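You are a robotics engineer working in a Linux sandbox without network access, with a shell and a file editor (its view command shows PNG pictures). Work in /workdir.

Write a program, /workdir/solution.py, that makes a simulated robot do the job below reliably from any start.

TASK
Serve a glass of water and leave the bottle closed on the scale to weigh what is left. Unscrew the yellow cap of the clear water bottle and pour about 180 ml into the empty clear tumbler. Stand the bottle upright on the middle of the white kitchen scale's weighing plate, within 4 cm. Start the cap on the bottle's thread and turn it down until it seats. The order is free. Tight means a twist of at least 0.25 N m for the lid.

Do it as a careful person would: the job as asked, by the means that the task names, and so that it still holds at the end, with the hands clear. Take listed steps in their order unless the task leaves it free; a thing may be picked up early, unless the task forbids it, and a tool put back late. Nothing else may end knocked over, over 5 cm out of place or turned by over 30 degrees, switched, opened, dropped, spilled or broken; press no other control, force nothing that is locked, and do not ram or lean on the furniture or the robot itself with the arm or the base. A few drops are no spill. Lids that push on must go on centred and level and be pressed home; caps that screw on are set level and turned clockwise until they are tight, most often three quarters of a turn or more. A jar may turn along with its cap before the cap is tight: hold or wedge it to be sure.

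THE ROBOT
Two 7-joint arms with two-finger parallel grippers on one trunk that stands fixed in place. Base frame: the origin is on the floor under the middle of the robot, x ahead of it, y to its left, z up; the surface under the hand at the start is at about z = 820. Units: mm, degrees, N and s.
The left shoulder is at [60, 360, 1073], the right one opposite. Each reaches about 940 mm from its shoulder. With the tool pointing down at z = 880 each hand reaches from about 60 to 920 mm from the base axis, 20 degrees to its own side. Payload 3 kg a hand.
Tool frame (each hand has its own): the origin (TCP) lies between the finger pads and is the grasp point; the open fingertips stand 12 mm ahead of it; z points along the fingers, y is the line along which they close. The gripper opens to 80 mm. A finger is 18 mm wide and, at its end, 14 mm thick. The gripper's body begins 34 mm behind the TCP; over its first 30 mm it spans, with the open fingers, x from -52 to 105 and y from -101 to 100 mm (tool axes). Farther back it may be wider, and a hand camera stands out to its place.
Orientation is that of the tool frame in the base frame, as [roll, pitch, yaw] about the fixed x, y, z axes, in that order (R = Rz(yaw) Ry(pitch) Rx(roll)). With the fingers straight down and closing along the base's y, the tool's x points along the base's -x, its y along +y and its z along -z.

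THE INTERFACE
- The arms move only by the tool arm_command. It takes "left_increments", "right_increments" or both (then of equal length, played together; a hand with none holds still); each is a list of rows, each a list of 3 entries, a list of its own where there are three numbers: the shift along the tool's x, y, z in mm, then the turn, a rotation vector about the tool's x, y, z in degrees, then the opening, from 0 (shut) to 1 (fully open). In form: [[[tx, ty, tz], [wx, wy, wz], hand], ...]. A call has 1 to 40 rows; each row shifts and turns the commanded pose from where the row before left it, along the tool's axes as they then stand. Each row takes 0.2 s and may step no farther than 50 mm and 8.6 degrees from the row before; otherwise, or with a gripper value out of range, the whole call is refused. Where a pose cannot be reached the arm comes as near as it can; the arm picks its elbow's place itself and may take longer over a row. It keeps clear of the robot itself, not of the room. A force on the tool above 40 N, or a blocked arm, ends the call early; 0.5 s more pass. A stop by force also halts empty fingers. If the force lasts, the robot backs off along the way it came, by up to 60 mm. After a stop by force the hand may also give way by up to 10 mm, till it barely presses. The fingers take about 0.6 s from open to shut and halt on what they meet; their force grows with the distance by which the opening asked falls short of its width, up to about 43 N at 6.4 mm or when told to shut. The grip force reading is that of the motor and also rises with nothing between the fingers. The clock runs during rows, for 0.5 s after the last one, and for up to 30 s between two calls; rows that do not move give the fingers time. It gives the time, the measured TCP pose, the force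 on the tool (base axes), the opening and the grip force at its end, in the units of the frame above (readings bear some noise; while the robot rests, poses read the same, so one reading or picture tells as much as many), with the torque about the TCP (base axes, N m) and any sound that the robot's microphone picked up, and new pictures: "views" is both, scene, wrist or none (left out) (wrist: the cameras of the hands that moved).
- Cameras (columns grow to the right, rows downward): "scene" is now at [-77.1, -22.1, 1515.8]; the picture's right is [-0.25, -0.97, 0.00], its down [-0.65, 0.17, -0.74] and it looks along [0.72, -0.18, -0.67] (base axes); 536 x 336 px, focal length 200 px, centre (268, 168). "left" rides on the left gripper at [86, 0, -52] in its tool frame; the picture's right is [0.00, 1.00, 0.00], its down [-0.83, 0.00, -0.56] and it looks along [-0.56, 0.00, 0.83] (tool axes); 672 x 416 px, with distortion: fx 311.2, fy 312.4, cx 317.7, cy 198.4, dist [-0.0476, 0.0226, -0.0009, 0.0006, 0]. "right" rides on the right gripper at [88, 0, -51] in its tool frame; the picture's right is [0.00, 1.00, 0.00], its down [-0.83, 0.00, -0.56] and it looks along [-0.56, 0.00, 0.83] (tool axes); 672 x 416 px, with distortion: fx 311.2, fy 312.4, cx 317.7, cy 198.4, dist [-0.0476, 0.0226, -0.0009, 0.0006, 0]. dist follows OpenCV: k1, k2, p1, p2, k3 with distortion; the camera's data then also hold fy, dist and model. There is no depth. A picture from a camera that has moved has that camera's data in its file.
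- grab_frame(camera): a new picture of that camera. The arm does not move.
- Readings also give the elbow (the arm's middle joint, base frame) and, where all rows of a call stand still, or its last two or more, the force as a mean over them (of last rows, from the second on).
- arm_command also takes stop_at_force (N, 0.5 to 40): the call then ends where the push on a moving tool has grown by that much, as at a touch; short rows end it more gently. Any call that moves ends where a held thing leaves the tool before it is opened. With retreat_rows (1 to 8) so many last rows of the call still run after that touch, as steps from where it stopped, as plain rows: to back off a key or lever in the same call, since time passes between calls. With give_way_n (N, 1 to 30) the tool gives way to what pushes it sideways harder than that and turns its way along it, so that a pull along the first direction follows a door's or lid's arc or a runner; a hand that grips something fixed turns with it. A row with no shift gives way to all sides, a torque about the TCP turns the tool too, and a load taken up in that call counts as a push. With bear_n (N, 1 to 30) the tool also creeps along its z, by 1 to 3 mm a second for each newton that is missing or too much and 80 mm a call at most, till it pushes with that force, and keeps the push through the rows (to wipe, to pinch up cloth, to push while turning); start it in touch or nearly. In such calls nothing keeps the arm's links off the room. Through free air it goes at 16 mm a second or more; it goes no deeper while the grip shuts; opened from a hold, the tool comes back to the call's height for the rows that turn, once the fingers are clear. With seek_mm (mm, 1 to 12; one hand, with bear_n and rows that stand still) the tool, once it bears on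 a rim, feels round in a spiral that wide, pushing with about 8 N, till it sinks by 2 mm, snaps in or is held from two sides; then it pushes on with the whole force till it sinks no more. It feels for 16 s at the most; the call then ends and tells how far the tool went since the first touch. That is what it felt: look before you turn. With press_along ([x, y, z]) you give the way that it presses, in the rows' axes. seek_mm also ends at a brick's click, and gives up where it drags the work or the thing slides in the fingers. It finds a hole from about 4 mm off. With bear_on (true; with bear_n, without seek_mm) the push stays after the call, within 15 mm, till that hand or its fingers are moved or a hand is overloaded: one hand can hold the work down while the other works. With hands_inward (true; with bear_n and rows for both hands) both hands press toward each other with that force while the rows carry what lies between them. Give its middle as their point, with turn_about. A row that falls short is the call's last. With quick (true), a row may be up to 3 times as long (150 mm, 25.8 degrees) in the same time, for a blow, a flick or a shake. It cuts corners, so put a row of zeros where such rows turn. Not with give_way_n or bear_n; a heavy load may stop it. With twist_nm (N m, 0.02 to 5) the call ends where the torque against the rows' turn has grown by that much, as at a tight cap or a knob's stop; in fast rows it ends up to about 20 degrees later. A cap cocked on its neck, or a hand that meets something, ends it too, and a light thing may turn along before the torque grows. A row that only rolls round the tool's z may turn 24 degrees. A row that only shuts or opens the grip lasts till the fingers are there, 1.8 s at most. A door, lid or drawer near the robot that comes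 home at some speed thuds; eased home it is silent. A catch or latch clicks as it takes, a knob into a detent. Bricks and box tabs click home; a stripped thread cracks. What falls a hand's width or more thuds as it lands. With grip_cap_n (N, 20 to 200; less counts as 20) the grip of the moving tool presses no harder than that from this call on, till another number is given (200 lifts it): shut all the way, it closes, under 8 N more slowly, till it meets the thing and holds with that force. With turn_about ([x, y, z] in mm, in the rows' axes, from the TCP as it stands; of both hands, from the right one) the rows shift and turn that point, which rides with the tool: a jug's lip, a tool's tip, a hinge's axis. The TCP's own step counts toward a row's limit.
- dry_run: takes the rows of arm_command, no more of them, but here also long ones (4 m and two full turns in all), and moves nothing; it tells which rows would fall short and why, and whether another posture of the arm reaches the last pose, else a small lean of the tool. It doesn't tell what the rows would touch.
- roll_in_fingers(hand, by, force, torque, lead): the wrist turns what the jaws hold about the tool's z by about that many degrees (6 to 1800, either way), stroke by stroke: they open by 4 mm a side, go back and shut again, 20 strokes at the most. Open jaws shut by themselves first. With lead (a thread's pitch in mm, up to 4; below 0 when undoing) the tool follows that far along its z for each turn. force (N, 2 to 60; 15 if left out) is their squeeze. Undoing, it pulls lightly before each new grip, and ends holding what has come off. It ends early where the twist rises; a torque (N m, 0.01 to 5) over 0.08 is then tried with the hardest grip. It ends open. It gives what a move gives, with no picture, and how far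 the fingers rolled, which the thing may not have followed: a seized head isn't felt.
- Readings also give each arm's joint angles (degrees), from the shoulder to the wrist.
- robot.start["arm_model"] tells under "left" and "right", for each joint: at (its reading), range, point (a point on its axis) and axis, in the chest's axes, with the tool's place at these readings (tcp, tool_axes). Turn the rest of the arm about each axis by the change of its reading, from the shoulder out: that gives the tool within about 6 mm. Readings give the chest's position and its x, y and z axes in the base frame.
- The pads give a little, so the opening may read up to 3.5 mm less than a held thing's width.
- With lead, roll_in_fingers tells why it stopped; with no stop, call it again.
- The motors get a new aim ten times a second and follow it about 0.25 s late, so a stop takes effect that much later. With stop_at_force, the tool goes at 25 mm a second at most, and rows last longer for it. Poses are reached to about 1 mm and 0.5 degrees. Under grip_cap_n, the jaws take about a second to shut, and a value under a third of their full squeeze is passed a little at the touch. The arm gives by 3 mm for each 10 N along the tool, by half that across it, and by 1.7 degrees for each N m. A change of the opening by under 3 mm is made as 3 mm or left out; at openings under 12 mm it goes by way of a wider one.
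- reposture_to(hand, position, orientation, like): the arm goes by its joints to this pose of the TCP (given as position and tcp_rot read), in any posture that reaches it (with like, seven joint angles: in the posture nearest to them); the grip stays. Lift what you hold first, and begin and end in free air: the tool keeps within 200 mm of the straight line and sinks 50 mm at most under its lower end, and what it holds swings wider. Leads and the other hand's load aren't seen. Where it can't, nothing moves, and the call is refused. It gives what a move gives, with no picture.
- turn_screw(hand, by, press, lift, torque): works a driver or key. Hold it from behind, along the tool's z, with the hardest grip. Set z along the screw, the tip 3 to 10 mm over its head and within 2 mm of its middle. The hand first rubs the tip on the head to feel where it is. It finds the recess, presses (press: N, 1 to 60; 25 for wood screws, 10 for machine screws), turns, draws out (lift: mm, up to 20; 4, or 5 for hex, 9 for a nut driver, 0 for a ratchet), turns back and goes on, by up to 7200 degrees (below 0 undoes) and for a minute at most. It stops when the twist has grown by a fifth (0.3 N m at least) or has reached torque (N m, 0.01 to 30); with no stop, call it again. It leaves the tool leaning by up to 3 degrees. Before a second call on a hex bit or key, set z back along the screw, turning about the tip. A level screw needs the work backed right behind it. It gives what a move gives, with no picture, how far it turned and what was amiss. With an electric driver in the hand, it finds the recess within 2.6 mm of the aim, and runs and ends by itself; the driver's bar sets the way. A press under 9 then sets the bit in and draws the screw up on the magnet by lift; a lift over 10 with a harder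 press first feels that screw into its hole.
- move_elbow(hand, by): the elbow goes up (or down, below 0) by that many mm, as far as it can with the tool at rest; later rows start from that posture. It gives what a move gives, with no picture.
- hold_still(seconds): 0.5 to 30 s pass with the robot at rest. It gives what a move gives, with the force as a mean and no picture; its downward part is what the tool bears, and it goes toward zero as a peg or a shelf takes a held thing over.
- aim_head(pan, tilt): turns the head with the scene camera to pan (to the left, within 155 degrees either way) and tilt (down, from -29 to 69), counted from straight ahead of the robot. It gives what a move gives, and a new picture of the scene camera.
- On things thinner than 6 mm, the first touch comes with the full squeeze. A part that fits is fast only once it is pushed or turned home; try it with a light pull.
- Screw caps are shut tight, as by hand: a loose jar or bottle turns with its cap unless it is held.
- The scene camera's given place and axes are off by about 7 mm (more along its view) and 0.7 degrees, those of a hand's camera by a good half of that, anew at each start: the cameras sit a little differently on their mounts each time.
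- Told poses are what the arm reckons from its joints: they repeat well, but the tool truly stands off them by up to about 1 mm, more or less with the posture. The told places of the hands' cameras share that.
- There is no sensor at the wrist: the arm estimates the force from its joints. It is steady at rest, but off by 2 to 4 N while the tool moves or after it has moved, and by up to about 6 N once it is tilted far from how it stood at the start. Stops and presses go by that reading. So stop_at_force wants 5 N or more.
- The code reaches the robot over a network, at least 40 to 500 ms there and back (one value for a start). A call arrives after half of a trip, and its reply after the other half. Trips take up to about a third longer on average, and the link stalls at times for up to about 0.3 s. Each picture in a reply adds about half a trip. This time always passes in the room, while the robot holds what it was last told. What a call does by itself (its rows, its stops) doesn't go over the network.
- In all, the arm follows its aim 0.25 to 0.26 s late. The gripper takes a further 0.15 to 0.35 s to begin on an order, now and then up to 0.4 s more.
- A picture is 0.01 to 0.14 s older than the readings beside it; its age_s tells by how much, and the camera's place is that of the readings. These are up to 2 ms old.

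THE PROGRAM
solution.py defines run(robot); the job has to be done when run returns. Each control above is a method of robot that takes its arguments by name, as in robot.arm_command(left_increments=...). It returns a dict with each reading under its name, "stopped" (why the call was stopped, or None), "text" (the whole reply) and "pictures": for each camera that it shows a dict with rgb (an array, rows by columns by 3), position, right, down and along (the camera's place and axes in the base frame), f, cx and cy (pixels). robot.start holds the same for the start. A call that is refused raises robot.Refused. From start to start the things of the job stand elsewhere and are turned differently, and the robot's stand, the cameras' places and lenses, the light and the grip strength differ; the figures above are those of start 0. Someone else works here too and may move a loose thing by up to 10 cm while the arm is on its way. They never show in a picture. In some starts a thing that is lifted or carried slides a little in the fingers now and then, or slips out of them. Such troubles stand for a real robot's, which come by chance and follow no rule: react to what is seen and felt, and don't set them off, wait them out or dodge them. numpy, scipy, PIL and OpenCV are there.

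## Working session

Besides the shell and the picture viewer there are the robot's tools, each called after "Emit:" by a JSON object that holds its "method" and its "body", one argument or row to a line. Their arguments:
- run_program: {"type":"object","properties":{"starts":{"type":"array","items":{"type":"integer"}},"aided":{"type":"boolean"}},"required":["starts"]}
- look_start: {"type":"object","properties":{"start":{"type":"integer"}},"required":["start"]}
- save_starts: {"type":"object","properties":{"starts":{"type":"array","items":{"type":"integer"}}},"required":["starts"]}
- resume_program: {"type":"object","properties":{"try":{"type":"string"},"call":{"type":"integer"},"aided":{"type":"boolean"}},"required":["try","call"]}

Start 0 reads:
t: 0.0
left_position: [448.8, 290.8, 1176.7]
left_tcp_rot: [180.0, 0.1, 179.9]
left_contact_force: [0.0, 0.0, 0.0]
left_ft_torque: [0.0, 0.0, 0.0]
left_gripper_width: 80.1
left_gripper_force: 0.0
left_joint angles: [3.9, -30.1, 5.0, 132.7, 2.6, 77.2, 7.6]
left_elbow: [-27.0, 358.8, 1387.9]
right_position: [555.5, -159.9, 1201.2]
right_tcp_rot: [-180.0, 0.0, 179.9]
right_contact_force: [0.0, 0.0, 0.0]
right_ft_torque: [0.0, 0.0, 0.0]
right_gripper_width: 80.1
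right_gripper_force: 0.1
right_joint angles: [16.8, -5.1, 4.9, 105.3, 0.5, 79.8, 21.7]
right_elbow: [109.1, -338.1, 1395.0]
chest position: [-0.1, 0.1, 1073.1]
chest axes: [[1.0, -0.0004, 0.0], [0.0004, 1.0, 0.0], [0.0, 0.0, 1.0]]
head pan, tilt: [-14.3, 42.1]
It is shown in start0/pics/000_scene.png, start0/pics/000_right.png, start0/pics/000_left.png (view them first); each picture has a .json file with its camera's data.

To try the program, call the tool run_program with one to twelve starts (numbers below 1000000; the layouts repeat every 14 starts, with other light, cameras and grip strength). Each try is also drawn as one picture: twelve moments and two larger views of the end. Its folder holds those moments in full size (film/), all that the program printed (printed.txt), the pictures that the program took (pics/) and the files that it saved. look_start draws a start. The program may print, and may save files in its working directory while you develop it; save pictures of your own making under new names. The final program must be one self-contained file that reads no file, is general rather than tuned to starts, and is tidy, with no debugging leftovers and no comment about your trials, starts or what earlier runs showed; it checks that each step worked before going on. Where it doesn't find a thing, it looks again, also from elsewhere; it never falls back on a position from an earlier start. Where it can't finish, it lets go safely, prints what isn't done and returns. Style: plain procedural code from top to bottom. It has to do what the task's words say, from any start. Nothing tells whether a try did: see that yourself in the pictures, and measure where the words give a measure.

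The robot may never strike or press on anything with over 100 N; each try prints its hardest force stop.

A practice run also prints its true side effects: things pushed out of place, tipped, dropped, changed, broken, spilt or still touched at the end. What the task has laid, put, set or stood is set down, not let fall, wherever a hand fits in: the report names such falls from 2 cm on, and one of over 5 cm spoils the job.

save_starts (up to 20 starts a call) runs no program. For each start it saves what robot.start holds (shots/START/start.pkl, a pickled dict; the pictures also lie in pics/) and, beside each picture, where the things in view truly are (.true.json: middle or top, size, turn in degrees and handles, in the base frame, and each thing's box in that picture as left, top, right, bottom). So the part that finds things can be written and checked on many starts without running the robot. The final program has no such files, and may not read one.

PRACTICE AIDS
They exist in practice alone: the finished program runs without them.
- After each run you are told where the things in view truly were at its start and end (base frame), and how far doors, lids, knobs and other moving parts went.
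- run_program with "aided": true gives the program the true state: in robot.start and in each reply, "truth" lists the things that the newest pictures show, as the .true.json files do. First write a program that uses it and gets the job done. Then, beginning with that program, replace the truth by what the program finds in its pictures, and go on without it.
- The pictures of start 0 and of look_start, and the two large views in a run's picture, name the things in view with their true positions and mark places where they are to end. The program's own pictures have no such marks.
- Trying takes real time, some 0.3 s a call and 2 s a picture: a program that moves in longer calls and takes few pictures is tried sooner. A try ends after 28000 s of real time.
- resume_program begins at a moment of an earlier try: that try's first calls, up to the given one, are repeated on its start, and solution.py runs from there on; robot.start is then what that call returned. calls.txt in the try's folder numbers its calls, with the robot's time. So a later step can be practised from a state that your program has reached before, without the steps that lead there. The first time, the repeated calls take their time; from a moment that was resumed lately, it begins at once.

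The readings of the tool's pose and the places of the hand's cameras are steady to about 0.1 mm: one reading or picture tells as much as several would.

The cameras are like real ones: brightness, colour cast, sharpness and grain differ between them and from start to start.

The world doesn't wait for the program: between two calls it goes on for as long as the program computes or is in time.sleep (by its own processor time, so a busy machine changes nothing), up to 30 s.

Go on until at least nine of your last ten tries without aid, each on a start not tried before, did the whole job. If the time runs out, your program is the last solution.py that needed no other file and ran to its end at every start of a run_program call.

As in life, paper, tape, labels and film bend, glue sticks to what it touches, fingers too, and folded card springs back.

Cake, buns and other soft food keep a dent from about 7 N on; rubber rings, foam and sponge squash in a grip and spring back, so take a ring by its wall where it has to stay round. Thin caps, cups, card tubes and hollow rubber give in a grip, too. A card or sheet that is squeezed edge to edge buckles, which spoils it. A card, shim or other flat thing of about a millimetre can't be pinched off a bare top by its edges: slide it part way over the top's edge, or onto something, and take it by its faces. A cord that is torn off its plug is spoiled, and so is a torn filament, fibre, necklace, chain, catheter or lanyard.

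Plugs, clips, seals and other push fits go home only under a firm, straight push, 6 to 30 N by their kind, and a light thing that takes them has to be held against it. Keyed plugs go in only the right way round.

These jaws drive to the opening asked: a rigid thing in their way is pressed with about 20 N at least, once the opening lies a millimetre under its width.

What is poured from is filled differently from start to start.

```bash
cd /workdir; ls -laR . | head -50; cat start0/pics/*.json; nproc; free -g; python3 -V; python3 -c "import cv2, scipy, numpy; print(cv2.__version__, scipy.__version__, numpy.__version__)"
```

```text
.:
total 16
drwxr-xr-x  4 agent agent 4096 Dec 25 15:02 .
drwxr-xr-x 22 root  root  4096 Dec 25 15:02 ..
drwxr-xr-x  2 agent agent 4096 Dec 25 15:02 pics
drwxr-xr-x  3 agent agent 4096 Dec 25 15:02 start0

./pics:
total 8
drwxr-xr-x 2 agent agent 4096 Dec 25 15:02 .
drwxr-xr-x 4 agent agent 4096 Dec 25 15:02 ..

./start0:
total 12
drwxr-xr-x 3 agent agent 4096 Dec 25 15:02 .
drwxr-xr-x 4 agent agent 4096 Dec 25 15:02 ..
drwxr-xr-x 2 agent agent 4096 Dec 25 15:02 pics

./start0/pics:
total 868
drwxr-xr-x 2 agent agent   4096 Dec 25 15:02 .
drwxr-xr-x 3 agent agent   4096 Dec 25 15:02 ..
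-rw-r--r-- 1 agent agent    268 Jan  1  1970 000_left.json
-rw-r--r-- 1 agent agent 314329 Jan  1  1970 000_left.png
-rw-r--r-- 1 agent agent    272 Jan  1  1970 000_right.json
-rw-r--r-- 1 agent agent 301175 Jan  1  1970 000_right.png
-rw-r--r-- 1 agent agent    196 Jan  1  1970 000_scene.json
-rw-r--r-- 1 agent agent 246144 Jan  1  1970 000_scene.png
{"position": [362.8, 292.3, 1227.7], "right": [0.0004, 1.0, 0.0003], "down": [0.8258, -0.0004, 0.564], "along": [0.564, -0.0, -0.8258], "f": 311.2, "cx": 317.7, "cy": 198.4, "fy": 312.4, "dist": [-0.0476, 0.0226, -0.0009, 0.0006, 0], "model": "radial", "age_s": 0.028}{"position": [468.1, -159.0, 1252.7], "right": [-0.0001, 1.0, 0.0009], "down": [0.8271, -0.0004, 0.562], "along": [0.562, 0.0008, -0.8271], "f": 311.2, "cx": 317.7, "cy": 198.4, "fy": 312.4, "dist": [-0.0476, 0.0226, -0.0009, 0.0006, 0], "model": "radial", "age_s": 0.023}{"position": [-77.1, -22.1, 1515.8], "right": [-0.2475, -0.9689, 0.0], "down": [-0.649, 0.1658, -0.7425], "along": [0.7194, -0.1838, -0.6699], "f": 200.1, "cx": 268.0, "cy": 168.0, "age_s": 0.027}2
               total        used        free      shared  buff/cache   available
Mem:               3           0           3           0           0           3
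Swap:              0           0           0
Python 3.13.15
4.12.0 1.16.1 2.3.5
```

View /workdir/start0/pics/000_scene.png

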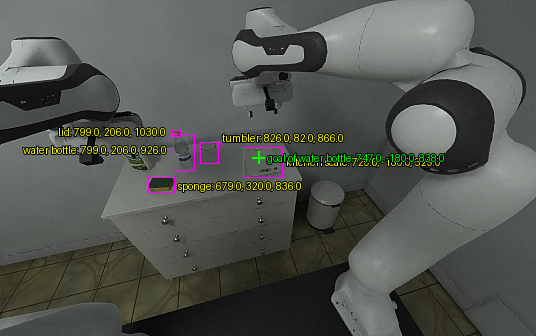

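View /workdir/start0/pics/000_right.png

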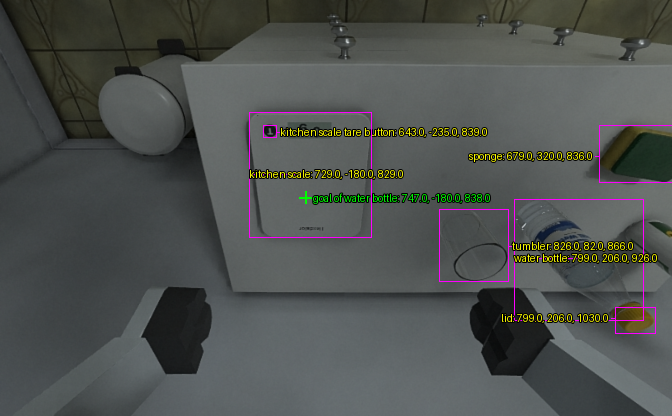

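View /workdir/start0/pics/000_left.png

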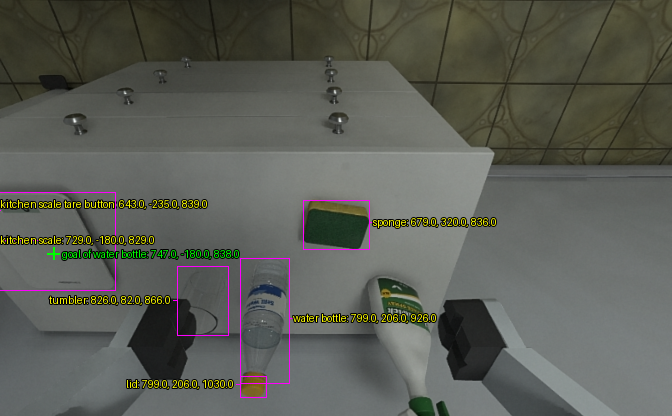

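Emit:
{"method": "save_starts", "body": {
  "starts": [0,1,2,3,4,5,6,7,8,9,10,11,12,13,14,15,16,17,18,19]
}}

```text
shots/0: start.pkl, pics/000_scene.true.json, pics/000_right.true.json, pics/000_left.true.json
shots/1: start.pkl, pics/000_scene.true.json, pics/000_right.true.json, pics/000_left.true.json
shots/2: start.pkl, pics/000_scene.true.json, pics/000_right.true.json, pics/000_left.true.json
shots/3: start.pkl, pics/000_scene.true.json, pics/000_right.true.json, pics/000_left.true.json
shots/4: start.pkl, pics/000_scene.true.json, pics/000_right.true.json, pics/000_left.true.json
shots/5: start.pkl, pics/000_scene.true.json, pics/000_right.true.json, pics/000_left.true.json
shots/6: start.pkl, pics/000_scene.true.json, pics/000_right.true.json, pics/000_left.true.json
shots/7: start.pkl, pics/000_scene.true.json, pics/000_right.true.json, pics/000_left.true.json
shots/8: start.pkl, pics/000_scene.true.json, pics/000_right.true.json, pics/000_left.true.json
shots/9: start.pkl, pics/000_scene.true.json, pics/000_right.true.json, pics/000_left.true.json
shots/10: start.pkl, pics/000_scene.true.json, pics/000_right.true.json, pics/000_left.true.json
shots/11: start.pkl, pics/000_scene.true.json, pics/000_right.true.json, pics/000_left.true.json
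shots/12: start.pkl, pics/000_scene.true.json, pics/000_right.true.json, pics/000_left.true.json
shots/13: start.pkl, pics/000_scene.true.json, pics/000_right.true.json, pics/000_left.true.json
shots/14: start.pkl, pics/000_scene.true.json, pics/000_right.true.json, pics/000_left.true.json
shots/15: start.pkl, pics/000_scene.true.json, pics/000_right.true.json, pics/000_left.true.json
shots/16: start.pkl, pics/000_scene.true.json, pics/000_right.true.json, pics/000_left.true.json
shots/17: start.pkl, pics/000_scene.true.json, pics/000_right.true.json, pics/000_left.true.json
shots/18: start.pkl, pics/000_scene.true.json, pics/000_right.true.json, pics/000_left.true.json
shots/19: start.pkl, pics/000_scene.true.json, pics/000_right.true.json, pics/000_left.true.json
```

```bash
cd /workdir; ls shots/0 shots/0/pics; cat shots/0/pics/000_scene.true.json; echo; cat shots/0/pics/000_left.true.json; echo; python3 -c "
import pickle
s=pickle.load(open('shots/0/start.pkl','rb'))
for k,v in s.items():
    if k=='pictures':
        for c,p in v.items():
            print(c,{a:(b.shape if a=='rgb' else b) for a,b in p.items()})
    else: print(k,':',v)
"
```

```text
shots/0:
pics
start.pkl

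shots/0/pics:
000_left.json
000_left.png
000_left.true.json
000_right.json
000_right.png
000_right.true.json
000_scene.json
000_scene.png
000_scene.true.json
{"time_s": 0.0, "things": [{"name": "water bottle", "centre": [799.0, 206.0, 926.0], "size": [64.0, 64.0, 213.0], "yaw": -73.0, "tilt": 0, "foot_top_z": [820.0, 1033.0], "box": [173, 134, 194, 170]}, {"name": "tumbler", "centre": [826.0, 82.0, 866.0], "size": [80.0, 78.0, 92.0], "yaw": 58.0, "tilt": 0, "foot_top_z": [820.0, 912.0], "box": [200, 142, 218, 163]}, {"name": "kitchen scale pan", "top": [747.0, -180.0, 838.0], "size": [146.0, 140.0], "yaw": -90.0}, {"name": "kitchen scale tare button", "centre": [643.0, -235.0, 839.0], "handles": [[643.0, -235.0, 841.0]], "moves": "slides", "axis": [0.0, 0.0, -1.0], "now": -0.0, "shut_open": [0.0, 2.0]}, {"name": "lid", "centre": [799.0, 206.0, 1030.0], "size": [32.0, 32.0, 13.0], "yaw": -73.0, "tilt": 0, "foot_top_z": [1023.0, 1036.0], "box": [172, 130, 180, 136]}, {"name": "kitchen scale", "centre": [729.0, -180.0, 829.0], "size": [170.0, 220.0, 18.0], "yaw": -90.0, "tilt": 0, "foot_top_z": [820.0, 838.0], "box": [243, 147, 282, 177]}, {"name": "sponge", "centre": [679.0, 320.0, 836.0], "corners": [[701.0, 270.0, 823.0], [716.0, 359.0, 823.0], [657.0, 369.0, 837.0], [642.0, 281.0, 849.0]], "top_z": 852.0, "box": [148, 177, 174, 192]}]}
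{"time_s": 0.0, "things": [{"name": "water bottle", "centre": [799.0, 206.0, 926.0], "size": [64.0, 64.0, 213.0], "yaw": -73.0, "tilt": 0, "foot_top_z": [820.0, 1033.0], "box": [240, 258, 289, 383]}, {"name": "tumbler", "centre": [826.0, 82.0, 866.0], "size": [80.0, 78.0, 92.0], "yaw": 58.0, "tilt": 0, "foot_top_z": [820.0, 912.0], "box": [177, 266, 228, 335]}, {"name": "kitchen scale pan", "top": [747.0, -180.0, 838.0], "size": [146.0, 140.0], "yaw": -90.0}, {"name": "kitchen scale tare button", "centre": [643.0, -235.0, 839.0], "handles": [[643.0, -235.0, 841.0]], "moves": "slides", "axis": [0.0, 0.0, -1.0], "now": -0.0, "shut_open": [0.0, 2.0], "box": [-25, 201, -10, 212]}, {"name": "lid", "centre": [799.0, 206.0, 1030.0], "size": [32.0, 32.0, 13.0], "yaw": -73.0, "tilt": 0, "foot_top_z": [1023.0, 1036.0], "box": [240, 376, 266, 397]}, {"name": "kitchen scale", "centre": [729.0, -180.0, 829.0], "size": [170.0, 220.0, 18.0], "yaw": -90.0, "tilt": 0, "foot_top_z": [820.0, 838.0], "box": [-38, 192, 115, 290]}, {"name": "sponge", "centre": [679.0, 320.0, 836.0], "corners": [[701.0, 270.0, 823.0], [716.0, 359.0, 823.0], [657.0, 369.0, 837.0], [642.0, 281.0, 849.0]], "top_z": 852.0, "box": [303, 200, 369, 249]}]}
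stopped : None
text : t: 0.0
left_position: [448.8, 290.8, 1176.7]
left_tcp_rot: [180.0, 0.1, 179.9]
left_contact_force: [0.0, 0.0, 0.0]
left_ft_torque: [0.0, 0.0, 0.0]
left_gripper_width: 80.1
left_gripper_force: 0.0
left_joint angles: [3.9, -30.1, 5.0, 132.7, 2.6, 77.2, 7.6]
left_elbow: [-27.0, 358.8, 1387.9]
right_position: [555.5, -159.9, 1201.2]
right_tcp_rot: [-180.0, 0.0, 179.9]
right_contact_force: [0.0, 0.0, 0.0]
right_ft_torque: [0.0, 0.0, 0.0]
right_gripper_width: 80.1
right_gripper_force: 0.1
right_joint angles: [16.8, -5.1, 4.9, 105.3, 0.5, 79.8, 21.7]
right_elbow: [109.1, -338.1, 1395.0]
chest position: [-0.1, 0.1, 1073.1]
chest axes: [[1.0, -0.0004, 0.0], [0.0004, 1.0, 0.0], [0.0, 0.0, 1.0]]
head pan, tilt: [-14.3, 42.1]
t : 0.0
left_position : [448.8, 290.8, 1176.7]
left_tcp_rot : [180.0, 0.1, 179.9]
left_contact_force : [0.0, 0.0, 0.0]
left_ft_torque : [0.0, 0.0, 0.0]
left_gripper_width : 80.1
left_gripper_force : 0.0
left_joint angles : [3.9, -30.1, 5.0, 132.7, 2.6, 77.2, 7.6]
left_elbow : [-27.0, 358.8, 1387.9]
right_position : [555.5, -159.9, 1201.2]
right_tcp_rot : [-180.0, 0.0, 179.9]
right_contact_force : [0.0, 0.0, 0.0]
right_ft_torque : [0.0, 0.0, 0.0]
right_gripper_width : 80.1
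right_gripper_force : 0.1
right_joint angles : [16.8, -5.1, 4.9, 105.3, 0.5, 79.8, 21.7]
right_elbow : [109.1, -338.1, 1395.0]
chest position : [-0.1, 0.1, 1073.1]
chest axes : [[1.0, -0.0004, 0.0], [0.0004, 1.0, 0.0], [0.0, 0.0, 1.0]]
head pan, tilt : [-14.3, 42.1]
scene {'position': array([ -77.1,  -22.1, 1515.8]), 'right': array([-0.2475, -0.9689,  0.    ]), 'down': array([-0.649 ,  0.1658, -0.7425]), 'along': array([ 0.7194, -0.1838, -0.6699]), 'f': 200.1, 'cx': 268.0, 'cy': 168.0, 'age_s': 0.027, 'rgb': (336, 536, 3)}
right {'position': array([ 468.1, -159. , 1252.7]), 'right': array([-1.e-04,  1.e+00,  9.e-04]), 'down': array([ 8.271e-01, -4.000e-04,  5.620e-01]), 'along': array([ 5.620e-01,  8.000e-04, -8.271e-01]), 'f': 311.2, 'cx': 317.7, 'cy': 198.4, 'fy': 312.4, 'dist': array([-0.0476,  0.0226, -0.0009,  0.0006,  0.    ]), 'model': 'radial', 'age_s': 0.023, 'rgb': (416, 672, 3)}
left {'position': array([ 362.8,  292.3, 1227.7]), 'right': array([4.e-04, 1.e+00, 3.e-04]), 'down': array([ 8.258e-01, -4.000e-04,  5.640e-01]), 'along': array([ 0.564 , -0.    , -0.8258]), 'f': 311.2, 'cx': 317.7, 'cy': 198.4, 'fy': 312.4, 'dist': array([-0.0476,  0.0226, -0.0009,  0.0006,  0.    ]), 'model': 'radial', 'age_s': 0.028, 'rgb': (416, 672, 3)}
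arm_model : {'left': {'at': [3.9, -30.07, 5.0, 132.7, 2.57, 77.16, 7.58], 'range': [[-164.0, 164.0], [-99.0, 99.0], [-164.0, 164.0], [6.0, 174.0], [-164.0, 164.0], [-33.0, 179.0], [-209.0, 119.0]], 'point': [[60.0, 360.0, 0.0], [60.0, 360.0, 0.0], [-97.9, 370.8, 273.5], [-27.5, 358.8, 314.7], [361.3, 302.7, 310.5], [361.3, 302.7, 310.5], [448.7, 291.0, 203.7]], 'axis': [[0.0, 0.0, -1.0], [0.068, 0.9977, 0.0], [0.4998, -0.0341, -0.8655], [0.143, 0.9888, 0.0436], [-0.9667, 0.1301, 0.2202], [0.1333, 0.9911, -0.0001], [-0.0021, 0.0004, 1.0]], 'slides': [False, False, False, False, False, False, False], 'tcp': [448.9, 290.9, 103.7], 'tool_axes': [[-1.0, 0.0015, -0.0021], [0.0015, 1.0, -0.0004], [0.0021, -0.0004, -1.0]]}, 'right': {'at': [16.84, -5.09, 4.94, 105.27, 0.46, 79.83, 21.75], 'range': [[-164.0, 164.0], [-99.0, 99.0], [-164.0, 164.0], [6.0, 174.0], [-164.0, 164.0], [-33.0, 179.0], [-209.0, 119.0]], 'point': [[60.0, -360.0, 0.0], [60.0, -360.0, 0.0], [33.2, -368.1, 314.8], [109.5, -337.6, 322.0], [474.0, -192.0, 335.2], [474.0, -192.0, 335.2], [555.7, -159.4, 228.2]], 'axis': [[0.0, 0.0, 1.0], [-0.2898, 0.9571, 0.0], [-0.0849, -0.0257, 0.9961], [-0.3708, 0.9287, -0.0076], [0.9145, 0.3637, -0.1771], [-0.3695, 0.9293, 0.0003], [-0.0005, 0.0001, -1.0]], 'slides': [False, False, False, False, False, False, False], 'tcp': [555.6, -159.4, 128.2], 'tool_axes': [[-1.0, 0.0012, 0.0006], [0.0012, 1.0, 0.0001], [-0.0005, 0.0001, -1.0]]}}
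```

```bash
cd /workdir; cat > summ.py <<'E'
import pickle, json
for i in range(20):
    s=pickle.load(open(f'shots/{i}/start.pkl','rb'))
    T={}
    for c in ['scene','left','right']:
        t=json.load(open(f'shots/{i}/pics/000_{c}.true.json'))
        if isinstance(t,dict): t=t.get('things',t)
        for o in t: T.setdefault(o['name'],o)
    print(i,'L',s['left_position'],s['left_tcp_rot'],'R',s['right_position'],s['right_tcp_rot'],'chest',s['chest position'],s['head pan, tilt'] if 'head pan, tilt' in s else '')
    for n,o in T.items():
        print('    ',{k:v for k,v in o.items() if k!='box'})
E
python3 summ.py | head -150
```

```text
0 L [448.8, 290.8, 1176.7] [180.0, 0.1, 179.9] R [555.5, -159.9, 1201.2] [-180.0, 0.0, 179.9] chest [-0.1, 0.1, 1073.1] [-14.3, 42.1]
     {'name': 'water bottle', 'centre': [799.0, 206.0, 926.0], 'size': [64.0, 64.0, 213.0], 'yaw': -73.0, 'tilt': 0, 'foot_top_z': [820.0, 1033.0]}
     {'name': 'tumbler', 'centre': [826.0, 82.0, 866.0], 'size': [80.0, 78.0, 92.0], 'yaw': 58.0, 'tilt': 0, 'foot_top_z': [820.0, 912.0]}
     {'name': 'kitchen scale pan', 'top': [747.0, -180.0, 838.0], 'size': [146.0, 140.0], 'yaw': -90.0}
     {'name': 'kitchen scale tare button', 'centre': [643.0, -235.0, 839.0], 'handles': [[643.0, -235.0, 841.0]], 'moves': 'slides', 'axis': [0.0, 0.0, -1.0], 'now': -0.0, 'shut_open': [0.0, 2.0]}
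     {'name': 'lid', 'centre': [799.0, 206.0, 1030.0], 'size': [32.0, 32.0, 13.0], 'yaw': -73.0, 'tilt': 0, 'foot_top_z': [1023.0, 1036.0]}
     {'name': 'kitchen scale', 'centre': [729.0, -180.0, 829.0], 'size': [170.0, 220.0, 18.0], 'yaw': -90.0, 'tilt': 0, 'foot_top_z': [820.0, 838.0]}
     {'name': 'sponge', 'centre': [679.0, 320.0, 836.0], 'corners': [[701.0, 270.0, 823.0], [716.0, 359.0, 823.0], [657.0, 369.0, 837.0], [642.0, 281.0, 849.0]], 'top_z': 852.0}
1 L [598.3, 295.9, 1257.3] [-180.0, 0.0, 179.9] R [524.4, -133.5, 1261.1] [180.0, 0.0, 179.9] chest [0.1, -0.2, 1072.9] [7.9, 36.3]
     {'name': 'water bottle', 'centre': [821.0, 265.0, 926.0], 'size': [64.0, 64.0, 213.0], 'yaw': -37.0, 'tilt': 0, 'foot_top_z': [820.0, 1033.0]}
     {'name': 'tumbler', 'centre': [885.0, 2.0, 866.0], 'size': [80.0, 78.0, 92.0], 'yaw': -163.0, 'tilt': 0, 'foot_top_z': [820.0, 912.0]}
     {'name': 'kitchen scale pan', 'top': [747.0, -230.0, 838.0], 'size': [146.0, 140.0], 'yaw': -90.0}
     {'name': 'lid', 'centre': [821.0, 265.0, 1030.0], 'size': [32.0, 32.0, 13.0], 'yaw': -37.0, 'tilt': 0, 'foot_top_z': [1023.0, 1036.0]}
     {'name': 'spray bottle trigger', 'centre': [867.0, 421.0, 1045.0], 'handles': [[871.0, 427.0, 1040.0]], 'moves': 'turns', 'axis': [-0.87, 0.5, 0.0], 'pivot': [865.0, 418.0, 1068.0], 'now': -0.0, 'shut_open': [0.0, 20.0]}
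     {'name': 'sponge', 'centre': [679.0, 270.0, 836.0], 'corners': [[701.0, 220.0, 823.0], [716.0, 309.0, 823.0], [657.0, 319.0, 837.0], [642.0, 231.0, 849.0]], 'top_z': 852.0}
     {'name': 'spray bottle', 'centre': [849.0, 390.0, 955.0], 'size': [111.0, 58.0, 270.0], 'yaw': -120.0, 'tilt': 0, 'foot_top_z': [820.0, 1090.0]}
2 L [448.5, 275.2, 1217.0] [180.0, 0.1, -179.9] R [650.0, -215.3, 1202.1] [180.0, 0.0, 180.0] chest [0.0, 0.2, 1072.9] [10.9, 33.3]
     {'name': 'water bottle', 'centre': [756.0, 176.0, 926.0], 'size': [64.0, 64.0, 213.0], 'yaw': 115.0, 'tilt': 0, 'foot_top_z': [820.0, 1033.0]}
     {'name': 'tumbler', 'centre': [798.0, 52.0, 866.0], 'size': [80.0, 78.0, 92.0], 'yaw': 144.0, 'tilt': 0, 'foot_top_z': [820.0, 912.0]}
     {'name': 'kitchen scale pan', 'top': [747.0, -180.0, 838.0], 'size': [146.0, 140.0], 'yaw': -90.0}
     {'name': 'kitchen scale tare button', 'centre': [643.0, -235.0, 839.0], 'handles': [[643.0, -235.0, 841.0]], 'moves': 'slides', 'axis': [0.0, 0.0, -1.0], 'now': -0.0, 'shut_open': [0.0, 2.0]}
     {'name': 'lid', 'centre': [756.0, 176.0, 1030.0], 'size': [32.0, 32.0, 13.0], 'yaw': 115.0, 'tilt': 0, 'foot_top_z': [1023.0, 1036.0]}
     {'name': 'kitchen scale', 'centre': [729.0, -180.0, 829.0], 'size': [170.0, 220.0, 18.0], 'yaw': -90.0, 'tilt': 0, 'foot_top_z': [820.0, 838.0]}
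     {'name': 'sponge', 'centre': [679.0, 320.0, 836.0], 'corners': [[701.0, 270.0, 823.0], [716.0, 359.0, 823.0], [657.0, 369.0, 837.0], [642.0, 281.0, 849.0]], 'top_z': 852.0}
3 L [554.3, 300.4, 1229.8] [180.0, 0.0, 180.0] R [565.7, -206.5, 1234.2] [-179.9, 0.1, -180.0] chest [-0.1, 0.1, 1073.0] [7.5, 44.3]
     {'name': 'water bottle', 'centre': [749.0, 194.0, 926.0], 'size': [64.0, 64.0, 213.0], 'yaw': 120.0, 'tilt': 0, 'foot_top_z': [820.0, 1033.0]}
     {'name': 'tumbler', 'centre': [804.0, -12.0, 866.0], 'size': [80.0, 78.0, 92.0], 'yaw': -111.0, 'tilt': 0, 'foot_top_z': [820.0, 912.0]}
     {'name': 'kitchen scale pan', 'top': [747.0, -180.0, 838.0], 'size': [146.0, 140.0], 'yaw': -90.0}
     {'name': 'lid', 'centre': [749.0, 194.0, 1030.0], 'size': [32.0, 32.0, 13.0], 'yaw': 120.0, 'tilt': 0, 'foot_top_z': [1023.0, 1036.0]}
     {'name': 'kitchen scale tare button', 'centre': [643.0, -235.0, 839.0], 'handles': [[643.0, -235.0, 841.0]], 'moves': 'slides', 'axis': [0.0, 0.0, -1.0], 'now': -0.0, 'shut_open': [0.0, 2.0]}
     {'name': 'sponge', 'centre': [679.0, 320.0, 836.0], 'corners': [[701.0, 270.0, 823.0], [716.0, 359.0, 823.0], [657.0, 369.0, 837.0], [642.0, 281.0, 849.0]], 'top_z': 852.0}
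     {'name': 'kitchen scale', 'centre': [729.0, -180.0, 829.0], 'size': [170.0, 220.0, 18.0], 'yaw': -90.0, 'tilt': 0, 'foot_top_z': [820.0, 838.0]}
4 L [462.8, 315.7, 1261.7] [-180.0, 0.0, 179.9] R [588.4, -117.5, 1167.4] [180.0, 0.0, 180.0] chest [-0.0, -0.1, 1073.0] [10.3, 38.7]
     {'name': 'water bottle', 'centre': [716.0, 173.0, 926.0], 'size': [64.0, 64.0, 213.0], 'yaw': -29.0, 'tilt': 0, 'foot_top_z': [820.0, 1033.0]}
     {'name': 'tumbler', 'centre': [735.0, 40.0, 866.0], 'size': [80.0, 78.0, 92.0], 'yaw': -167.0, 'tilt': 0, 'foot_top_z': [820.0, 912.0]}
     {'name': 'kitchen scale pan', 'top': [747.0, -180.0, 838.0], 'size': [146.0, 140.0], 'yaw': -90.0}
     {'name': 'lid', 'centre': [716.0, 173.0, 1030.0], 'size': [32.0, 32.0, 13.0], 'yaw': -29.0, 'tilt': 0, 'foot_top_z': [1023.0, 1036.0]}
     {'name': 'kitchen scale tare button', 'centre': [643.0, -235.0, 839.0], 'handles': [[643.0, -235.0, 841.0]], 'moves': 'slides', 'axis': [0.0, 0.0, -1.0], 'now': -0.0, 'shut_open': [0.0, 2.0]}
     {'name': 'kitchen scale', 'centre': [729.0, -180.0, 829.0], 'size': [170.0, 220.0, 18.0], 'yaw': -90.0, 'tilt': 0, 'foot_top_z': [820.0, 838.0]}
5 L [567.0, 285.4, 1187.3] [-180.0, 0.0, 179.9] R [571.9, -198.2, 1260.3] [-180.0, 0.0, 180.0] chest [-0.1, 0.0, 1072.9] [6.0, 44.8]
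     {'name': 'water bottle', 'centre': [706.0, 152.0, 926.0], 'size': [64.0, 64.0, 213.0], 'yaw': 69.0, 'tilt': 0, 'foot_top_z': [820.0, 1033.0]}
     {'name': 'tumbler', 'centre': [837.0, 129.0, 866.0], 'size': [80.0, 78.0, 92.0], 'yaw': -110.0, 'tilt': 0, 'foot_top_z': [820.0, 912.0]}
     {'name': 'kitchen scale pan', 'top': [747.0, -130.0, 838.0], 'size': [146.0, 140.0], 'yaw': -90.0}
     {'name': 'lid', 'centre': [706.0, 152.0, 1030.0], 'size': [32.0, 32.0, 13.0], 'yaw': 69.0, 'tilt': 0, 'foot_top_z': [1023.0, 1036.0]}
     {'name': 'sponge', 'centre': [679.0, 370.0, 836.0], 'corners': [[701.0, 320.0, 823.0], [716.0, 409.0, 823.0], [657.0, 419.0, 837.0], [642.0, 331.0, 849.0]], 'top_z': 852.0}
     {'name': 'kitchen scale tare button', 'centre': [643.0, -185.0, 839.0], 'handles': [[643.0, -185.0, 841.0]], 'moves': 'slides', 'axis': [0.0, 0.0, -1.0], 'now': -0.0, 'shut_open': [0.0, 2.0]}
     {'name': 'spray bottle', 'centre': [849.0, 490.0, 955.0], 'size': [111.0, 58.0, 270.0], 'yaw': -120.0, 'tilt': 0, 'foot_top_z': [820.0, 1090.0]}
6 L [560.1, 333.2, 1196.2] [180.0, 0.0, 180.0] R [555.5, -144.2, 1262.6] [-180.0, 0.0, -180.0] chest [0.1, 0.1, 1073.0] [-8.5, 32.5]
     {'name': 'water bottle', 'centre': [654.0, 185.0, 926.0], 'size': [64.0, 64.0, 213.0], 'yaw': -79.0, 'tilt': 0, 'foot_top_z': [820.0, 1033.0]}
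     {'name': 'tumbler', 'centre': [786.0, 119.0, 866.0], 'size': [80.0, 78.0, 92.0], 'yaw': 108.0, 'tilt': 0, 'foot_top_z': [820.0, 912.0]}
     {'name': 'kitchen scale pan', 'top': [747.0, -180.0, 838.0], 'size': [146.0, 140.0], 'yaw': -90.0}
     {'name': 'lid', 'centre': [654.0, 185.0, 1030.0], 'size': [32.0, 32.0, 13.0], 'yaw': -79.0, 'tilt': 0, 'foot_top_z': [1023.0, 1036.0]}
     {'name': 'spray bottle trigger', 'centre': [868.0, 471.0, 1045.0], 'handles': [[871.0, 477.0, 1040.0]], 'moves': 'turns', 'axis': [-0.87, 0.5, 0.0], 'pivot': [865.0, 468.0, 1068.0], 'now': -0.0, 'shut_open': [0.0, 20.0]}
     {'name': 'sponge', 'centre': [679.0, 320.0, 836.0], 'corners': [[701.0, 270.0, 823.0], [716.0, 359.0, 823.0], [657.0, 369.0, 837.0], [642.0, 281.0, 849.0]], 'top_z': 852.0}
     {'name': 'spray bottle', 'centre': [849.0, 440.0, 955.0], 'size': [111.0, 58.0, 270.0], 'yaw': -120.0, 'tilt': 0, 'foot_top_z': [820.0, 1090.0]}
     {'name': 'kitchen scale tare button', 'centre': [643.0, -235.0, 839.0], 'handles': [[643.0, -235.0, 841.0]], 'moves': 'slides', 'axis': [0.0, 0.0, -1.0], 'now': -0.0, 'shut_open': [0.0, 2.0]}
7 L [491.3, 287.8, 1225.4] [-180.0, 0.0, -179.9] R [588.8, -134.9, 1228.2] [180.0, 0.0, 180.0] chest [0.2, -0.1, 1073.0] [10.5, 35.5]
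     {'name': 'water bottle', 'centre': [808.0, 229.0, 926.0], 'size': [64.0, 64.0, 213.0], 'yaw': -37.0, 'tilt': 0, 'foot_top_z': [820.0, 1033.0]}
     {'name': 'tumbler', 'centre': [942.0, 31.0, 866.0], 'size': [80.0, 78.0, 92.0], 'yaw': -143.0, 'tilt': 0, 'foot_top_z': [820.0, 912.0]}
     {'name': 'kitchen scale pan', 'top': [747.0, -180.0, 838.0], 'size': [146.0, 140.0], 'yaw': -90.0}
     {'name': 'lid', 'centre': [808.0, 229.0, 1030.0], 'size': [32.0, 32.0, 13.0], 'yaw': -37.0, 'tilt': 0, 'foot_top_z': [1023.0, 1036.0]}
     {'name': 'kitchen scale tare button', 'centre': [643.0, -235.0, 839.0], 'handles': [[643.0, -235.0, 841.0]], 'moves': 'slides', 'axis': [0.0, 0.0, -1.0], 'now': -0.0, 'shut_open': [0.0, 2.0]}
     {'name': 'kitchen scale', 'centre': [729.0, -180.0, 829.0], 'size': [170.0, 220.0, 18.0], 'yaw': -90.0, 'tilt': 0, 'foot_top_z': [820.0, 838.0]}
     {'name': 'sponge', 'centre': [679.0, 320.0, 836.0], 'corners': [[701.0, 270.0, 823.0], [716.0, 359.0, 823.0], [657.0, 369.0, 837.0], [642.0, 281.0, 849.0]], 'top_z': 852.0}
8 L [606.4, 274.1, 1256.0] [-180.0, 0.0, 179.9] R [602.6, -258.2, 1223.5] [180.0, 0.0, 179.9] chest [-0.2, 0.1, 1073.0] [-15.4, 37.2]
     {'name': 'water bottle', 'centre': [789.0, 122.0, 926.0], 'size': [64.0, 64.0, 213.0], 'yaw': 20.0, 'tilt': 0, 'foot_top_z': [820.0, 1033.0]}
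     {'name': 'tumbler', 'centre': [648.0, -13.0, 866.0], 'size': [80.0, 78.0, 92.0], 'yaw': -97.0, 'tilt': 0, 'foot_top_z': [820.0, 912.0]}
     {'name': 'kitchen scale pan', 'top': [747.0, -180.0, 838.0], 'size': [146.0, 140.0], 'yaw': -90.0}
     {'name': 'lid', 'centre': [789.0, 122.0, 1030.0], 'size': [32.0, 32.0, 13.0], 'yaw': 20.0, 'tilt': 0, 'foot_top_z': [1023.0, 1036.0]}
     {'name': 'kitchen scale tare button', 'centre': [643.0, -235.0, 839.0], 'handles': [[643.0, -235.0, 841.0]], 'moves': 'slides', 'axis': [0.0, 0.0, -1.0], 'now': -0.0, 'shut_open': [0.0, 2.0]}
     {'name': 'spray bottle trigger', 'centre': [868.0, 471.0, 1045.0], 'handles': [[871.0, 477.0, 1040.0]], 'moves': 'turns', 'axis': [-0.87, 0.5, 0.0], 'pivot': [865.0, 468.0, 1068.0], 'now': -0.0, 'shut_open': [0.0, 20.0]}
     {'name': 'kitchen scale', 'centre': [729.0, -180.0, 829.0], 'size': [170.0, 220.0, 18.0], 'yaw': -90.0, 'tilt': 0, 'foot_top_z': [820.0, 838.0]}
     {'name': 'sponge', 'centre': [679.0, 320.0, 836.0], 'corners': [[701.0, 270.0, 823.0], [716.0, 359.0, 823.0], [657.0, 369.0, 837.0], [642.0, 281.0, 849.0]], 'top_z': 852.0}
     {'name': 'spray bottle', 'centre': [849.0, 440.0, 955.0], 'size': [111.0, 58.0, 270.0], 'yaw': -120.0, 'tilt': 0, 'foot_top_z': [820.0, 1090.0]}
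9 L [477.8, 263.2, 1171.8] [-180.0, -0.1, 179.9] R [582.4, -129.7, 1221.3] [180.0, -0.1, 180.0] chest [-0.1, -0.0, 1072.9] [2.0, 32.8]
     {'name': 'water bottle', 'centre': [826.0, 205.0, 926.0], 'size': [64.0, 64.0, 213.0], 'yaw': -38.0, 'tilt': 0, 'foot_top_z': [820.0, 1033.0]}
     {'name': 'tumbler', 'centre': [781.0, 84.0, 866.0], 'size': [80.0, 78.0, 92.0], 'yaw': 174.0, 'tilt': 0, 'foot_top_z': [820.0, 912.0]}
     {'name': 'kitchen scale pan', 'top': [747.0, -180.0, 838.0], 'size': [146.0, 140.0], 'yaw': -90.0}
     {'name': 'lid', 'centre': [826.0, 205.0, 1030.0], 'size': [32.0, 32.0, 13.0], 'yaw': -38.0, 'tilt': 0, 'foot_top_z': [1023.0, 1036.0]}
     {'name': 'sponge', 'centre': [679.0, 320.0, 836.0], 'corners': [[701.0, 270.0, 823.0], [716.0, 359.0, 823.0], [657.0, 369.0, 837.0], [642.0, 281.0, 849.0]], 'top_z': 852.0}
     {'name': 'kitchen scale tare button', 'centre': [643.0, -235.0, 839.0], 'handles': [[643.0, -235.0, 841.0]], 'moves': 'slides', 'axis': [0.0, 0.0, -1.0], 'now': -0.0, 'shut_open': [0.0, 2.0]}
     {'name': 'kitchen scale', 'centre': [729.0, -180.0, 829.0], 'size': [170.0, 220.0, 18.0], 'yaw': -90.0, 'tilt': 0, 'foot_top_z': [820.0, 838.0]}
10 L [531.4, 241.6, 1223.6] [180.0, 0.0, 179.9] R [645.2, -226.1, 1175.6] [179.9, 0.1, 179.8] chest [-0.2, -0.0, 1072.9] [-1.5, 33.9]
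     {'name': 'water bottle', 'centre': [761.0, 98.0, 926.0], 'size': [64.0, 64.0, 213.0], 'yaw': -132.0, 'tilt': 0, 'foot_top_z': [820.0, 1033.0]}
     {'name': 'tumbler', 'centre': [826.0, -34.0, 866.0], 'size': [80.0, 78.0, 92.0], 'yaw': -178.0, 'tilt': 0, 'foot_top_z': [820.0, 912.0]}
     {'name': 'kitchen scale pan', 'top': [747.0, -180.0, 838.0], 'size': [146.0, 140.0], 'yaw': -90.0}
     {'name': 'lid', 'centre': [761.0, 98.0, 1030.0], 'size': [32.0, 32.0, 13.0], 'yaw': -132.0, 'tilt': 0, 'foot_top_z': [1023.0, 1036.0]}
     {'name': 'kitchen scale tare button', 'centre': [643.0, -235.0, 839.0], 'handles': [[643.0, -235.0, 841.0]], 'moves': 'slides', 'axis': [0.0, 0.0, -1.0], 'now': -0.0, 'shut_open': [0.0, 2.0]}
     {'name': 'kitchen scale', 'centre': [729.0, -180.0, 829.0], 'size': [170.0, 220.0, 18.0], 'yaw': -90.0, 'tilt': 0, 'foot_top_z': [820.0, 838.0]}
     {'name': 'sponge', 'centre': [679.0, 320.0, 836.0], 'corners': [[701.0, 270.0, 823.0], [716.0, 359.0, 823.0], [657.0, 369.0, 837.0], [642.0, 281.0, 849.0]], 'top_z': 852.0}
11 L [518.8, 298.2, 1263.6] [180.0, 0.0, 179.9] R [508.9, -150.2, 1244.2] [-180.0, 0.0, -180.0] chest [-0.1, 0.1, 1073.0] [-12.0, 41.0]
     {'name': 'water bottle', 'centre': [678.0, 178.0, 926.0], 'size': [64.0, 64.0, 213.0], 'yaw': 90.0, 'tilt': 0, 'foot_top_z': [820.0, 1033.0]}
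     {'name': 'tumbler', 'centre': [865.0, 21.0, 866.0], 'size': [80.0, 78.0, 92.0], 'yaw': -113.0, 'tilt': 0, 'foot_top_z': [820.0, 912.0]}
     {'name': 'kitchen scale pan', 'top': [747.0, -130.0, 838.0], 'size': [146.0, 140.0], 'yaw': -90.0}
     {'name': 'lid', 'centre': [678.0, 178.0, 1030.0], 'size': [32.0, 32.0, 13.0], 'yaw': 90.0, 'tilt': 0, 'foot_top_z': [1023.0, 1036.0]}
     {'name': 'kitchen scale tare button', 'centre': [643.0, -185.0, 839.0], 'handles': [[643.0, -185.0, 841.0]], 'moves': 'slides', 'axis': [0.0, 0.0, -1.0], 'now': -0.0, 'shut_open': [0.0, 2.0]}
12 L [425.2, 334.1, 1229.4] [180.0, 0.0, -180.0] R [594.1, -81.6, 1185.5] [180.0, 0.0, 179.9] chest [-0.1, 0.0, 1072.9] [5.3, 43.4]
     {'name': 'water bottle', 'centre': [767.0, 211.0, 926.0], 'size': [64.0, 64.0, 213.0], 'yaw': 175.0, 'tilt': 0, 'foot_top_z': [820.0, 1033.0]}
     {'name': 'tumbler', 'centre': [607.0, 199.0, 866.0], 'size': [80.0, 78.0, 92.0], 'yaw': 29.0, 'tilt': 0, 'foot_top_z': [820.0, 912.0]}
     {'name': 'kitchen scale pan', 'top': [747.0, -180.0, 838.0], 'size': [146.0, 140.0], 'yaw': -90.0}
     {'name': 'lid', 'centre': [767.0, 211.0, 1030.0], 'size': [32.0, 32.0, 13.0], 'yaw': 175.0, 'tilt': 0, 'foot_top_z': [1023.0, 1036.0]}
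     {'name': 'kitchen scale tare button', 'centre': [643.0, -235.0, 839.0], 'handles': [[643.0, -235.0, 841.0]], 'moves': 'slides', 'axis': [0.0, 0.0, -1.0], 'now': -0.0, 'shut_open': [0.0, 2.0]}
     {'name': 'kitchen scale', 'centre': [729.0, -180.0, 829.0], 'size': [170.0, 220.0, 18.0], 'yaw': -90.0, 'tilt': 0, 'foot_top_z': [820.0, 838.0]}
13 L [644.0, 241.1, 1221.5] [179.9, -0.1, 179.9] R [494.8, -214.2, 1219.1] [180.0, 0.0, 179.9] chest [-0.0, -0.2, 1073.0] [-11.5, 40.7]
     {'name': 'water bottle', 'centre': [770.0, 82.0, 926.0], 'size': [64.0, 64.0, 213.0], 'yaw': -169.0, 'tilt': 0, 'foot_top_z': [820.0, 1033.0]}
     {'name': 'tumbler', 'centre': [823.0, 190.0, 866.0], 'size': [80.0, 78.0, 92.0], 'yaw': 113.0, 'tilt': 0, 'foot_top_z': [820.0, 912.0]}
     {'name': 'kitchen scale pan', 'top': [747.0, -230.0, 838.0], 'size': [146.0, 140.0], 'yaw': -90.0}
     {'name': 'lid', 'centre': [770.0, 82.0, 1030.0], 'size': [32.0, 32.0, 13.0], 'yaw': -169.0, 'tilt': 0, 'foot_top_z': [1023.0, 1036.0]}
     {'name': 'spray bottle trigger', 'centre': [867.0, 421.0, 1045.0], 'handles': [[871.0, 427.0, 1040.0]], 'moves': 'turns', 'axis': [-0.87, 0.5, 0.0], 'pivot': [865.0, 418.0, 1068.0], 'now': -0.0, 'shut_open': [0.0, 20.0]}
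     {'name': 'sponge', 'centre': [679.0, 270.0, 836.0], 'corners': [[701.0, 220.0, 823.0], [716.0, 309.0, 823.0], [657.0, 319.0, 837.0], [642.0, 231.0, 849.0]], 'top_z': 852.0}
     {'name': 'spray bottle', 'centre': [849.0, 390.0, 955.0], 'size': [111.0, 58.0, 270.0], 'yaw': -120.0, 'tilt': 0, 'foot_top_z': [820.0, 1090.0]}
     {'name': 'kitchen scale tare button', 'centre': [643.0, -285.0, 839.0], 'handles': [[643.0, -285.0, 841.0]], 'moves': 'slides', 'axis': [0.0, 0.0, -1.0], 'now': -0.0, 'shut_open': [0.0, 2.0]}
14 L [462.6, 295.3, 1234.0] [-180.0, 0.0, -180.0] R [595.6, -107.9, 1172.6] [-180.0, 0.0, 179.9] chest [0.1, 0.2, 1072.9] [-1.0, 29.0]
     {'name': 'water bottle', 'centre': [799.0, 206.0, 926.0], 'size': [64.0, 64.0, 213.0], 'yaw': -73.0, 'tilt': 0, 'foot_top_z': [820.0, 1033.0]}
     {'name': 'tumbler', 'centre': [826.0, 82.0, 866.0], 'size': [80.0, 78.0, 92.0], 'yaw': 58.0, 'tilt': 0, 'foot_top_z': [820.0, 912.0]}
     {'name': 'kitchen scale pan', 'top': [747.0, -180.0, 838.0], 'size': [146.0, 140.0], 'yaw': -90.0}
     {'name': 'kitchen scale tare button', 'centre': [643.0, -235.0, 839.0], 'handles': [[643.0, -235.0, 841.0]], 'moves': 'slides', 'axis': [0.0, 0.0, -1.0], 'now': -0.0, 'shut_open': [0.0, 2.0]}
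     {'name': 'kitchen scale', 'centre': [729.0, -180.0, 829.0], 'size': [170.0, 220.0, 18.0], 'yaw': -90.0, 'tilt': 0, 'foot_top_z': [820.0, 838.0]}
     {'name': 'lid', 'centre': [799.0, 206.0, 1030.0], 'size': [32.0, 32.0, 13.0], 'yaw': -73.0, 'tilt': 0, 'foot_top_z': [1023.0, 1036.0]}
15 L [596.8, 302.7, 1249.9] [-180.0, 0.1, 180.0] R [545.7, -176.9, 1221.0] [-180.0, 0.0, 180.0] chest [-0.0, -0.0, 1073.0] [-12.5, 43.6]
     {'name': 'water bottle', 'centre': [821.0, 265.0, 926.0], 'size': [64.0, 64.0, 213.0], 'yaw': -37.0, 'tilt': 0, 'foot_top_z': [820.0, 1033.0]}
     {'name': 'tumbler', 'centre': [885.0, 2.0, 866.0], 'size': [80.0, 78.0, 92.0], 'yaw': -163.0, 'tilt': 0, 'foot_top_z': [820.0, 912.0]}
     {'name': 'kitchen scale pan', 'top': [747.0, -230.0, 838.0], 'size': [146.0, 140.0], 'yaw': -90.0}
     {'name': 'lid', 'centre': [821.0, 265.0, 1030.0], 'size': [32.0, 32.0, 13.0], 'yaw': -37.0, 'tilt': 0, 'foot_top_z': [1023.0, 1036.0]}
     {'name': 'spray bottle trigger', 'centre': [867.0, 421.0, 1045.0], 'handles': [[871.0, 427.0, 1040.0]], 'moves': 'turns', 'axis': [-0.87, 0.5, 0.0], 'pivot': [865.0, 418.0, 1068.0], 'now': -0.0, 'shut_open': [0.0, 20.0]}
     {'name': 'kitchen scale tare button', 'centre': [643.0, -285.0, 839.0], 'handles': [[643.0, -285.0, 841.0]], 'moves': 'slides', 'axis': [0.0, 0.0, -1.0], 'now': -0.0, 'shut_open': [0.0, 2.0]}
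     {'name': 'sponge', 'centre': [679.0, 270.0, 836.0], 'corners': [[701.0, 220.0, 823.0], [716.0, 309.0, 823.0], [657.0, 319.0, 837.0], [642.0, 231.0, 849.0]], 'top_z': 852.0}
     {'name': 'spray bottle', 'centre': [849.0, 390.0, 955.0], 'size': [111.0, 58.0, 270.0], 'yaw': -120.0, 'tilt': 0, 'foot_top_z': [820.0, 1090.0]}
     {'name': 'kitchen scale', 'centre': [729.0, -230.0, 829.0], 'size': [170.0, 220.0, 18.0], 'yaw': -90.0, 'tilt': 0, 'foot_top_z': [820.0, 838.0]}
16 L [498.2, 317.0, 1253.9] [180.0, -0.1, -180.0] R [584.5, -201.8, 1222.7] [-180.0, 0.0, -180.0] chest [-0.1, 0.1, 1072.9] [-9.8, 31.6]
     {'name': 'water bottle', 'centre': [756.0, 176.0, 926.0], 'size': [64.0, 64.0, 213.0], 'yaw': 115.0, 'tilt': 0, 'foot_top_z': [820.0, 1033.0]}
     {'name': 'tumbler', 'centre': [798.0, 52.0, 866.0], 'size': [80.0, 78.0, 92.0], 'yaw': 144.0, 'tilt': 0, 'foot_top_z': [820.0, 912.0]}
     {'name': 'kitchen scale pan', 'top': [747.0, -180.0, 838.0], 'size': [146.0, 140.0], 'yaw': -90.0}
     {'name': 'lid', 'centre': [756.0, 176.0, 1030.0], 'size': [32.0, 32.0, 13.0], 'yaw': 115.0, 'tilt': 0, 'foot_top_z': [1023.0, 1036.0]}
     {'name': 'kitchen scale tare button', 'centre': [643.0, -235.0, 839.0], 'handles': [[643.0, -235.0, 841.0]], 'moves': 'slides', 'axis': [0.0, 0.0, -1.0], 'now': -0.0, 'shut_open': [0.0, 2.0]}
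     {'name': 'kitchen scale', 'centre': [729.0, -180.0, 829.0], 'size': [170.0, 220.0, 18.0], 'yaw': -90.0, 'tilt': 0, 'foot_top_z': [820.0, 838.0]}
17 L [431.5, 281.6, 1266.1] [179.9, 0.1, 180.0] R [613.1, -226.2, 1189.6] [180.0, 0.0, 180.0] chest [-0.0, -0.1, 1073.2] [-1.8, 42.6]
     {'name': 'water bottle', 'centre': [749.0, 194.0, 926.0], 'size': [64.0, 64.0, 213.0], 'yaw': 120.0, 'tilt': 0, 'foot_top_z': [820.0, 1033.0]}
     {'name': 'tumbler', 'centre': [804.0, -12.0, 866.0], 'size': [80.0, 78.0, 92.0], 'yaw': -111.0, 'tilt': 0, 'foot_top_z': [820.0, 912.0]}
     {'name': 'kitchen scale pan', 'top': [747.0, -180.0, 838.0], 'size': [146.0, 140.0], 'yaw': -90.0}
     {'name': 'kitchen scale tare button', 'centre': [643.0, -235.0, 839.0], 'handles': [[643.0, -235.0, 841.0]], 'moves': 'slides', 'axis': [0.0, 0.0, -1.0], 'now': -0.0, 'shut_open': [0.0, 2.0]}
     {'name': 'kitchen scale', 'centre': [729.0, -180.0, 829.0], 'size': [170.0, 220.0, 18.0], 'yaw': -90.0, 'tilt': 0, 'foot_top_z': [820.0, 838.0]}
     {'name': 'lid', 'centre': [749.0, 194.0, 1030.0], 'size': [32.0, 32.0, 13.0], 'yaw': 120.0, 'tilt': 0, 'foot_top_z': [1023.0, 1036.0]}
18 L [502.0, 310.8, 1198.3] [180.0, 0.0, 179.9] R [517.6, -179.5, 1177.4] [-180.0, 0.0, 180.0] chest [-0.0, 0.1, 1072.9] [16.8, 41.1]
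     {'name': 'water bottle', 'centre': [716.0, 173.0, 926.0], 'size': [64.0, 64.0, 213.0], 'yaw': -29.0, 'tilt': 0, 'foot_top_z': [820.0, 1033.0]}
     {'name': 'tumbler', 'centre': [735.0, 40.0, 866.0], 'size': [80.0, 78.0, 92.0], 'yaw': -167.0, 'tilt': 0, 'foot_top_z': [820.0, 912.0]}
     {'name': 'kitchen scale pan', 'top': [747.0, -180.0, 838.0], 'size': [146.0, 140.0], 'yaw': -90.0}
     {'name': 'lid', 'centre': [716.0, 173.0, 1030.0], 'size': [32.0, 32.0, 13.0], 'yaw': -29.0, 'tilt': 0, 'foot_top_z': [1023.0, 1036.0]}
     {'name': 'kitchen scale tare button', 'centre': [643.0, -235.0, 839.0], 'handles': [[643.0, -235.0, 841.0]], 'moves': 'slides', 'axis': [0.0, 0.0, -1.0], 'now': -0.0, 'shut_open': [0.0, 2.0]}
     {'name': 'sponge', 'centre': [679.0, 320.0, 836.0], 'corners': [[701.0, 270.0, 823.0], [716.0, 359.0, 823.0], [657.0, 369.0, 837.0], [642.0, 281.0, 849.0]], 'top_z': 852.0}
```

```bash
cd /workdir; cat > mont.py <<'E'
import pickle, numpy as np, cv2
rows=[]
for grp in range(4):
    rows=[]
    for i in range(grp*5,grp*5+5):
        s=pickle.load(open(f'shots/{i}/start.pkl','rb'))
        P=s['pictures']
        ims=[cv2.resize(P[c]['rgb'],(537,333)) for c in ['scene','left','right']]
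        r=np.hstack(ims).copy()
        cv2.putText(r,str(i),(5,25),0,0.9,(255,255,0),2)
        rows.append(r)
    cv2.imwrite(f'm{grp}.png',np.vstack(rows)[...,::-1])
E
python3 mont.py
```

```text
(no output)
```

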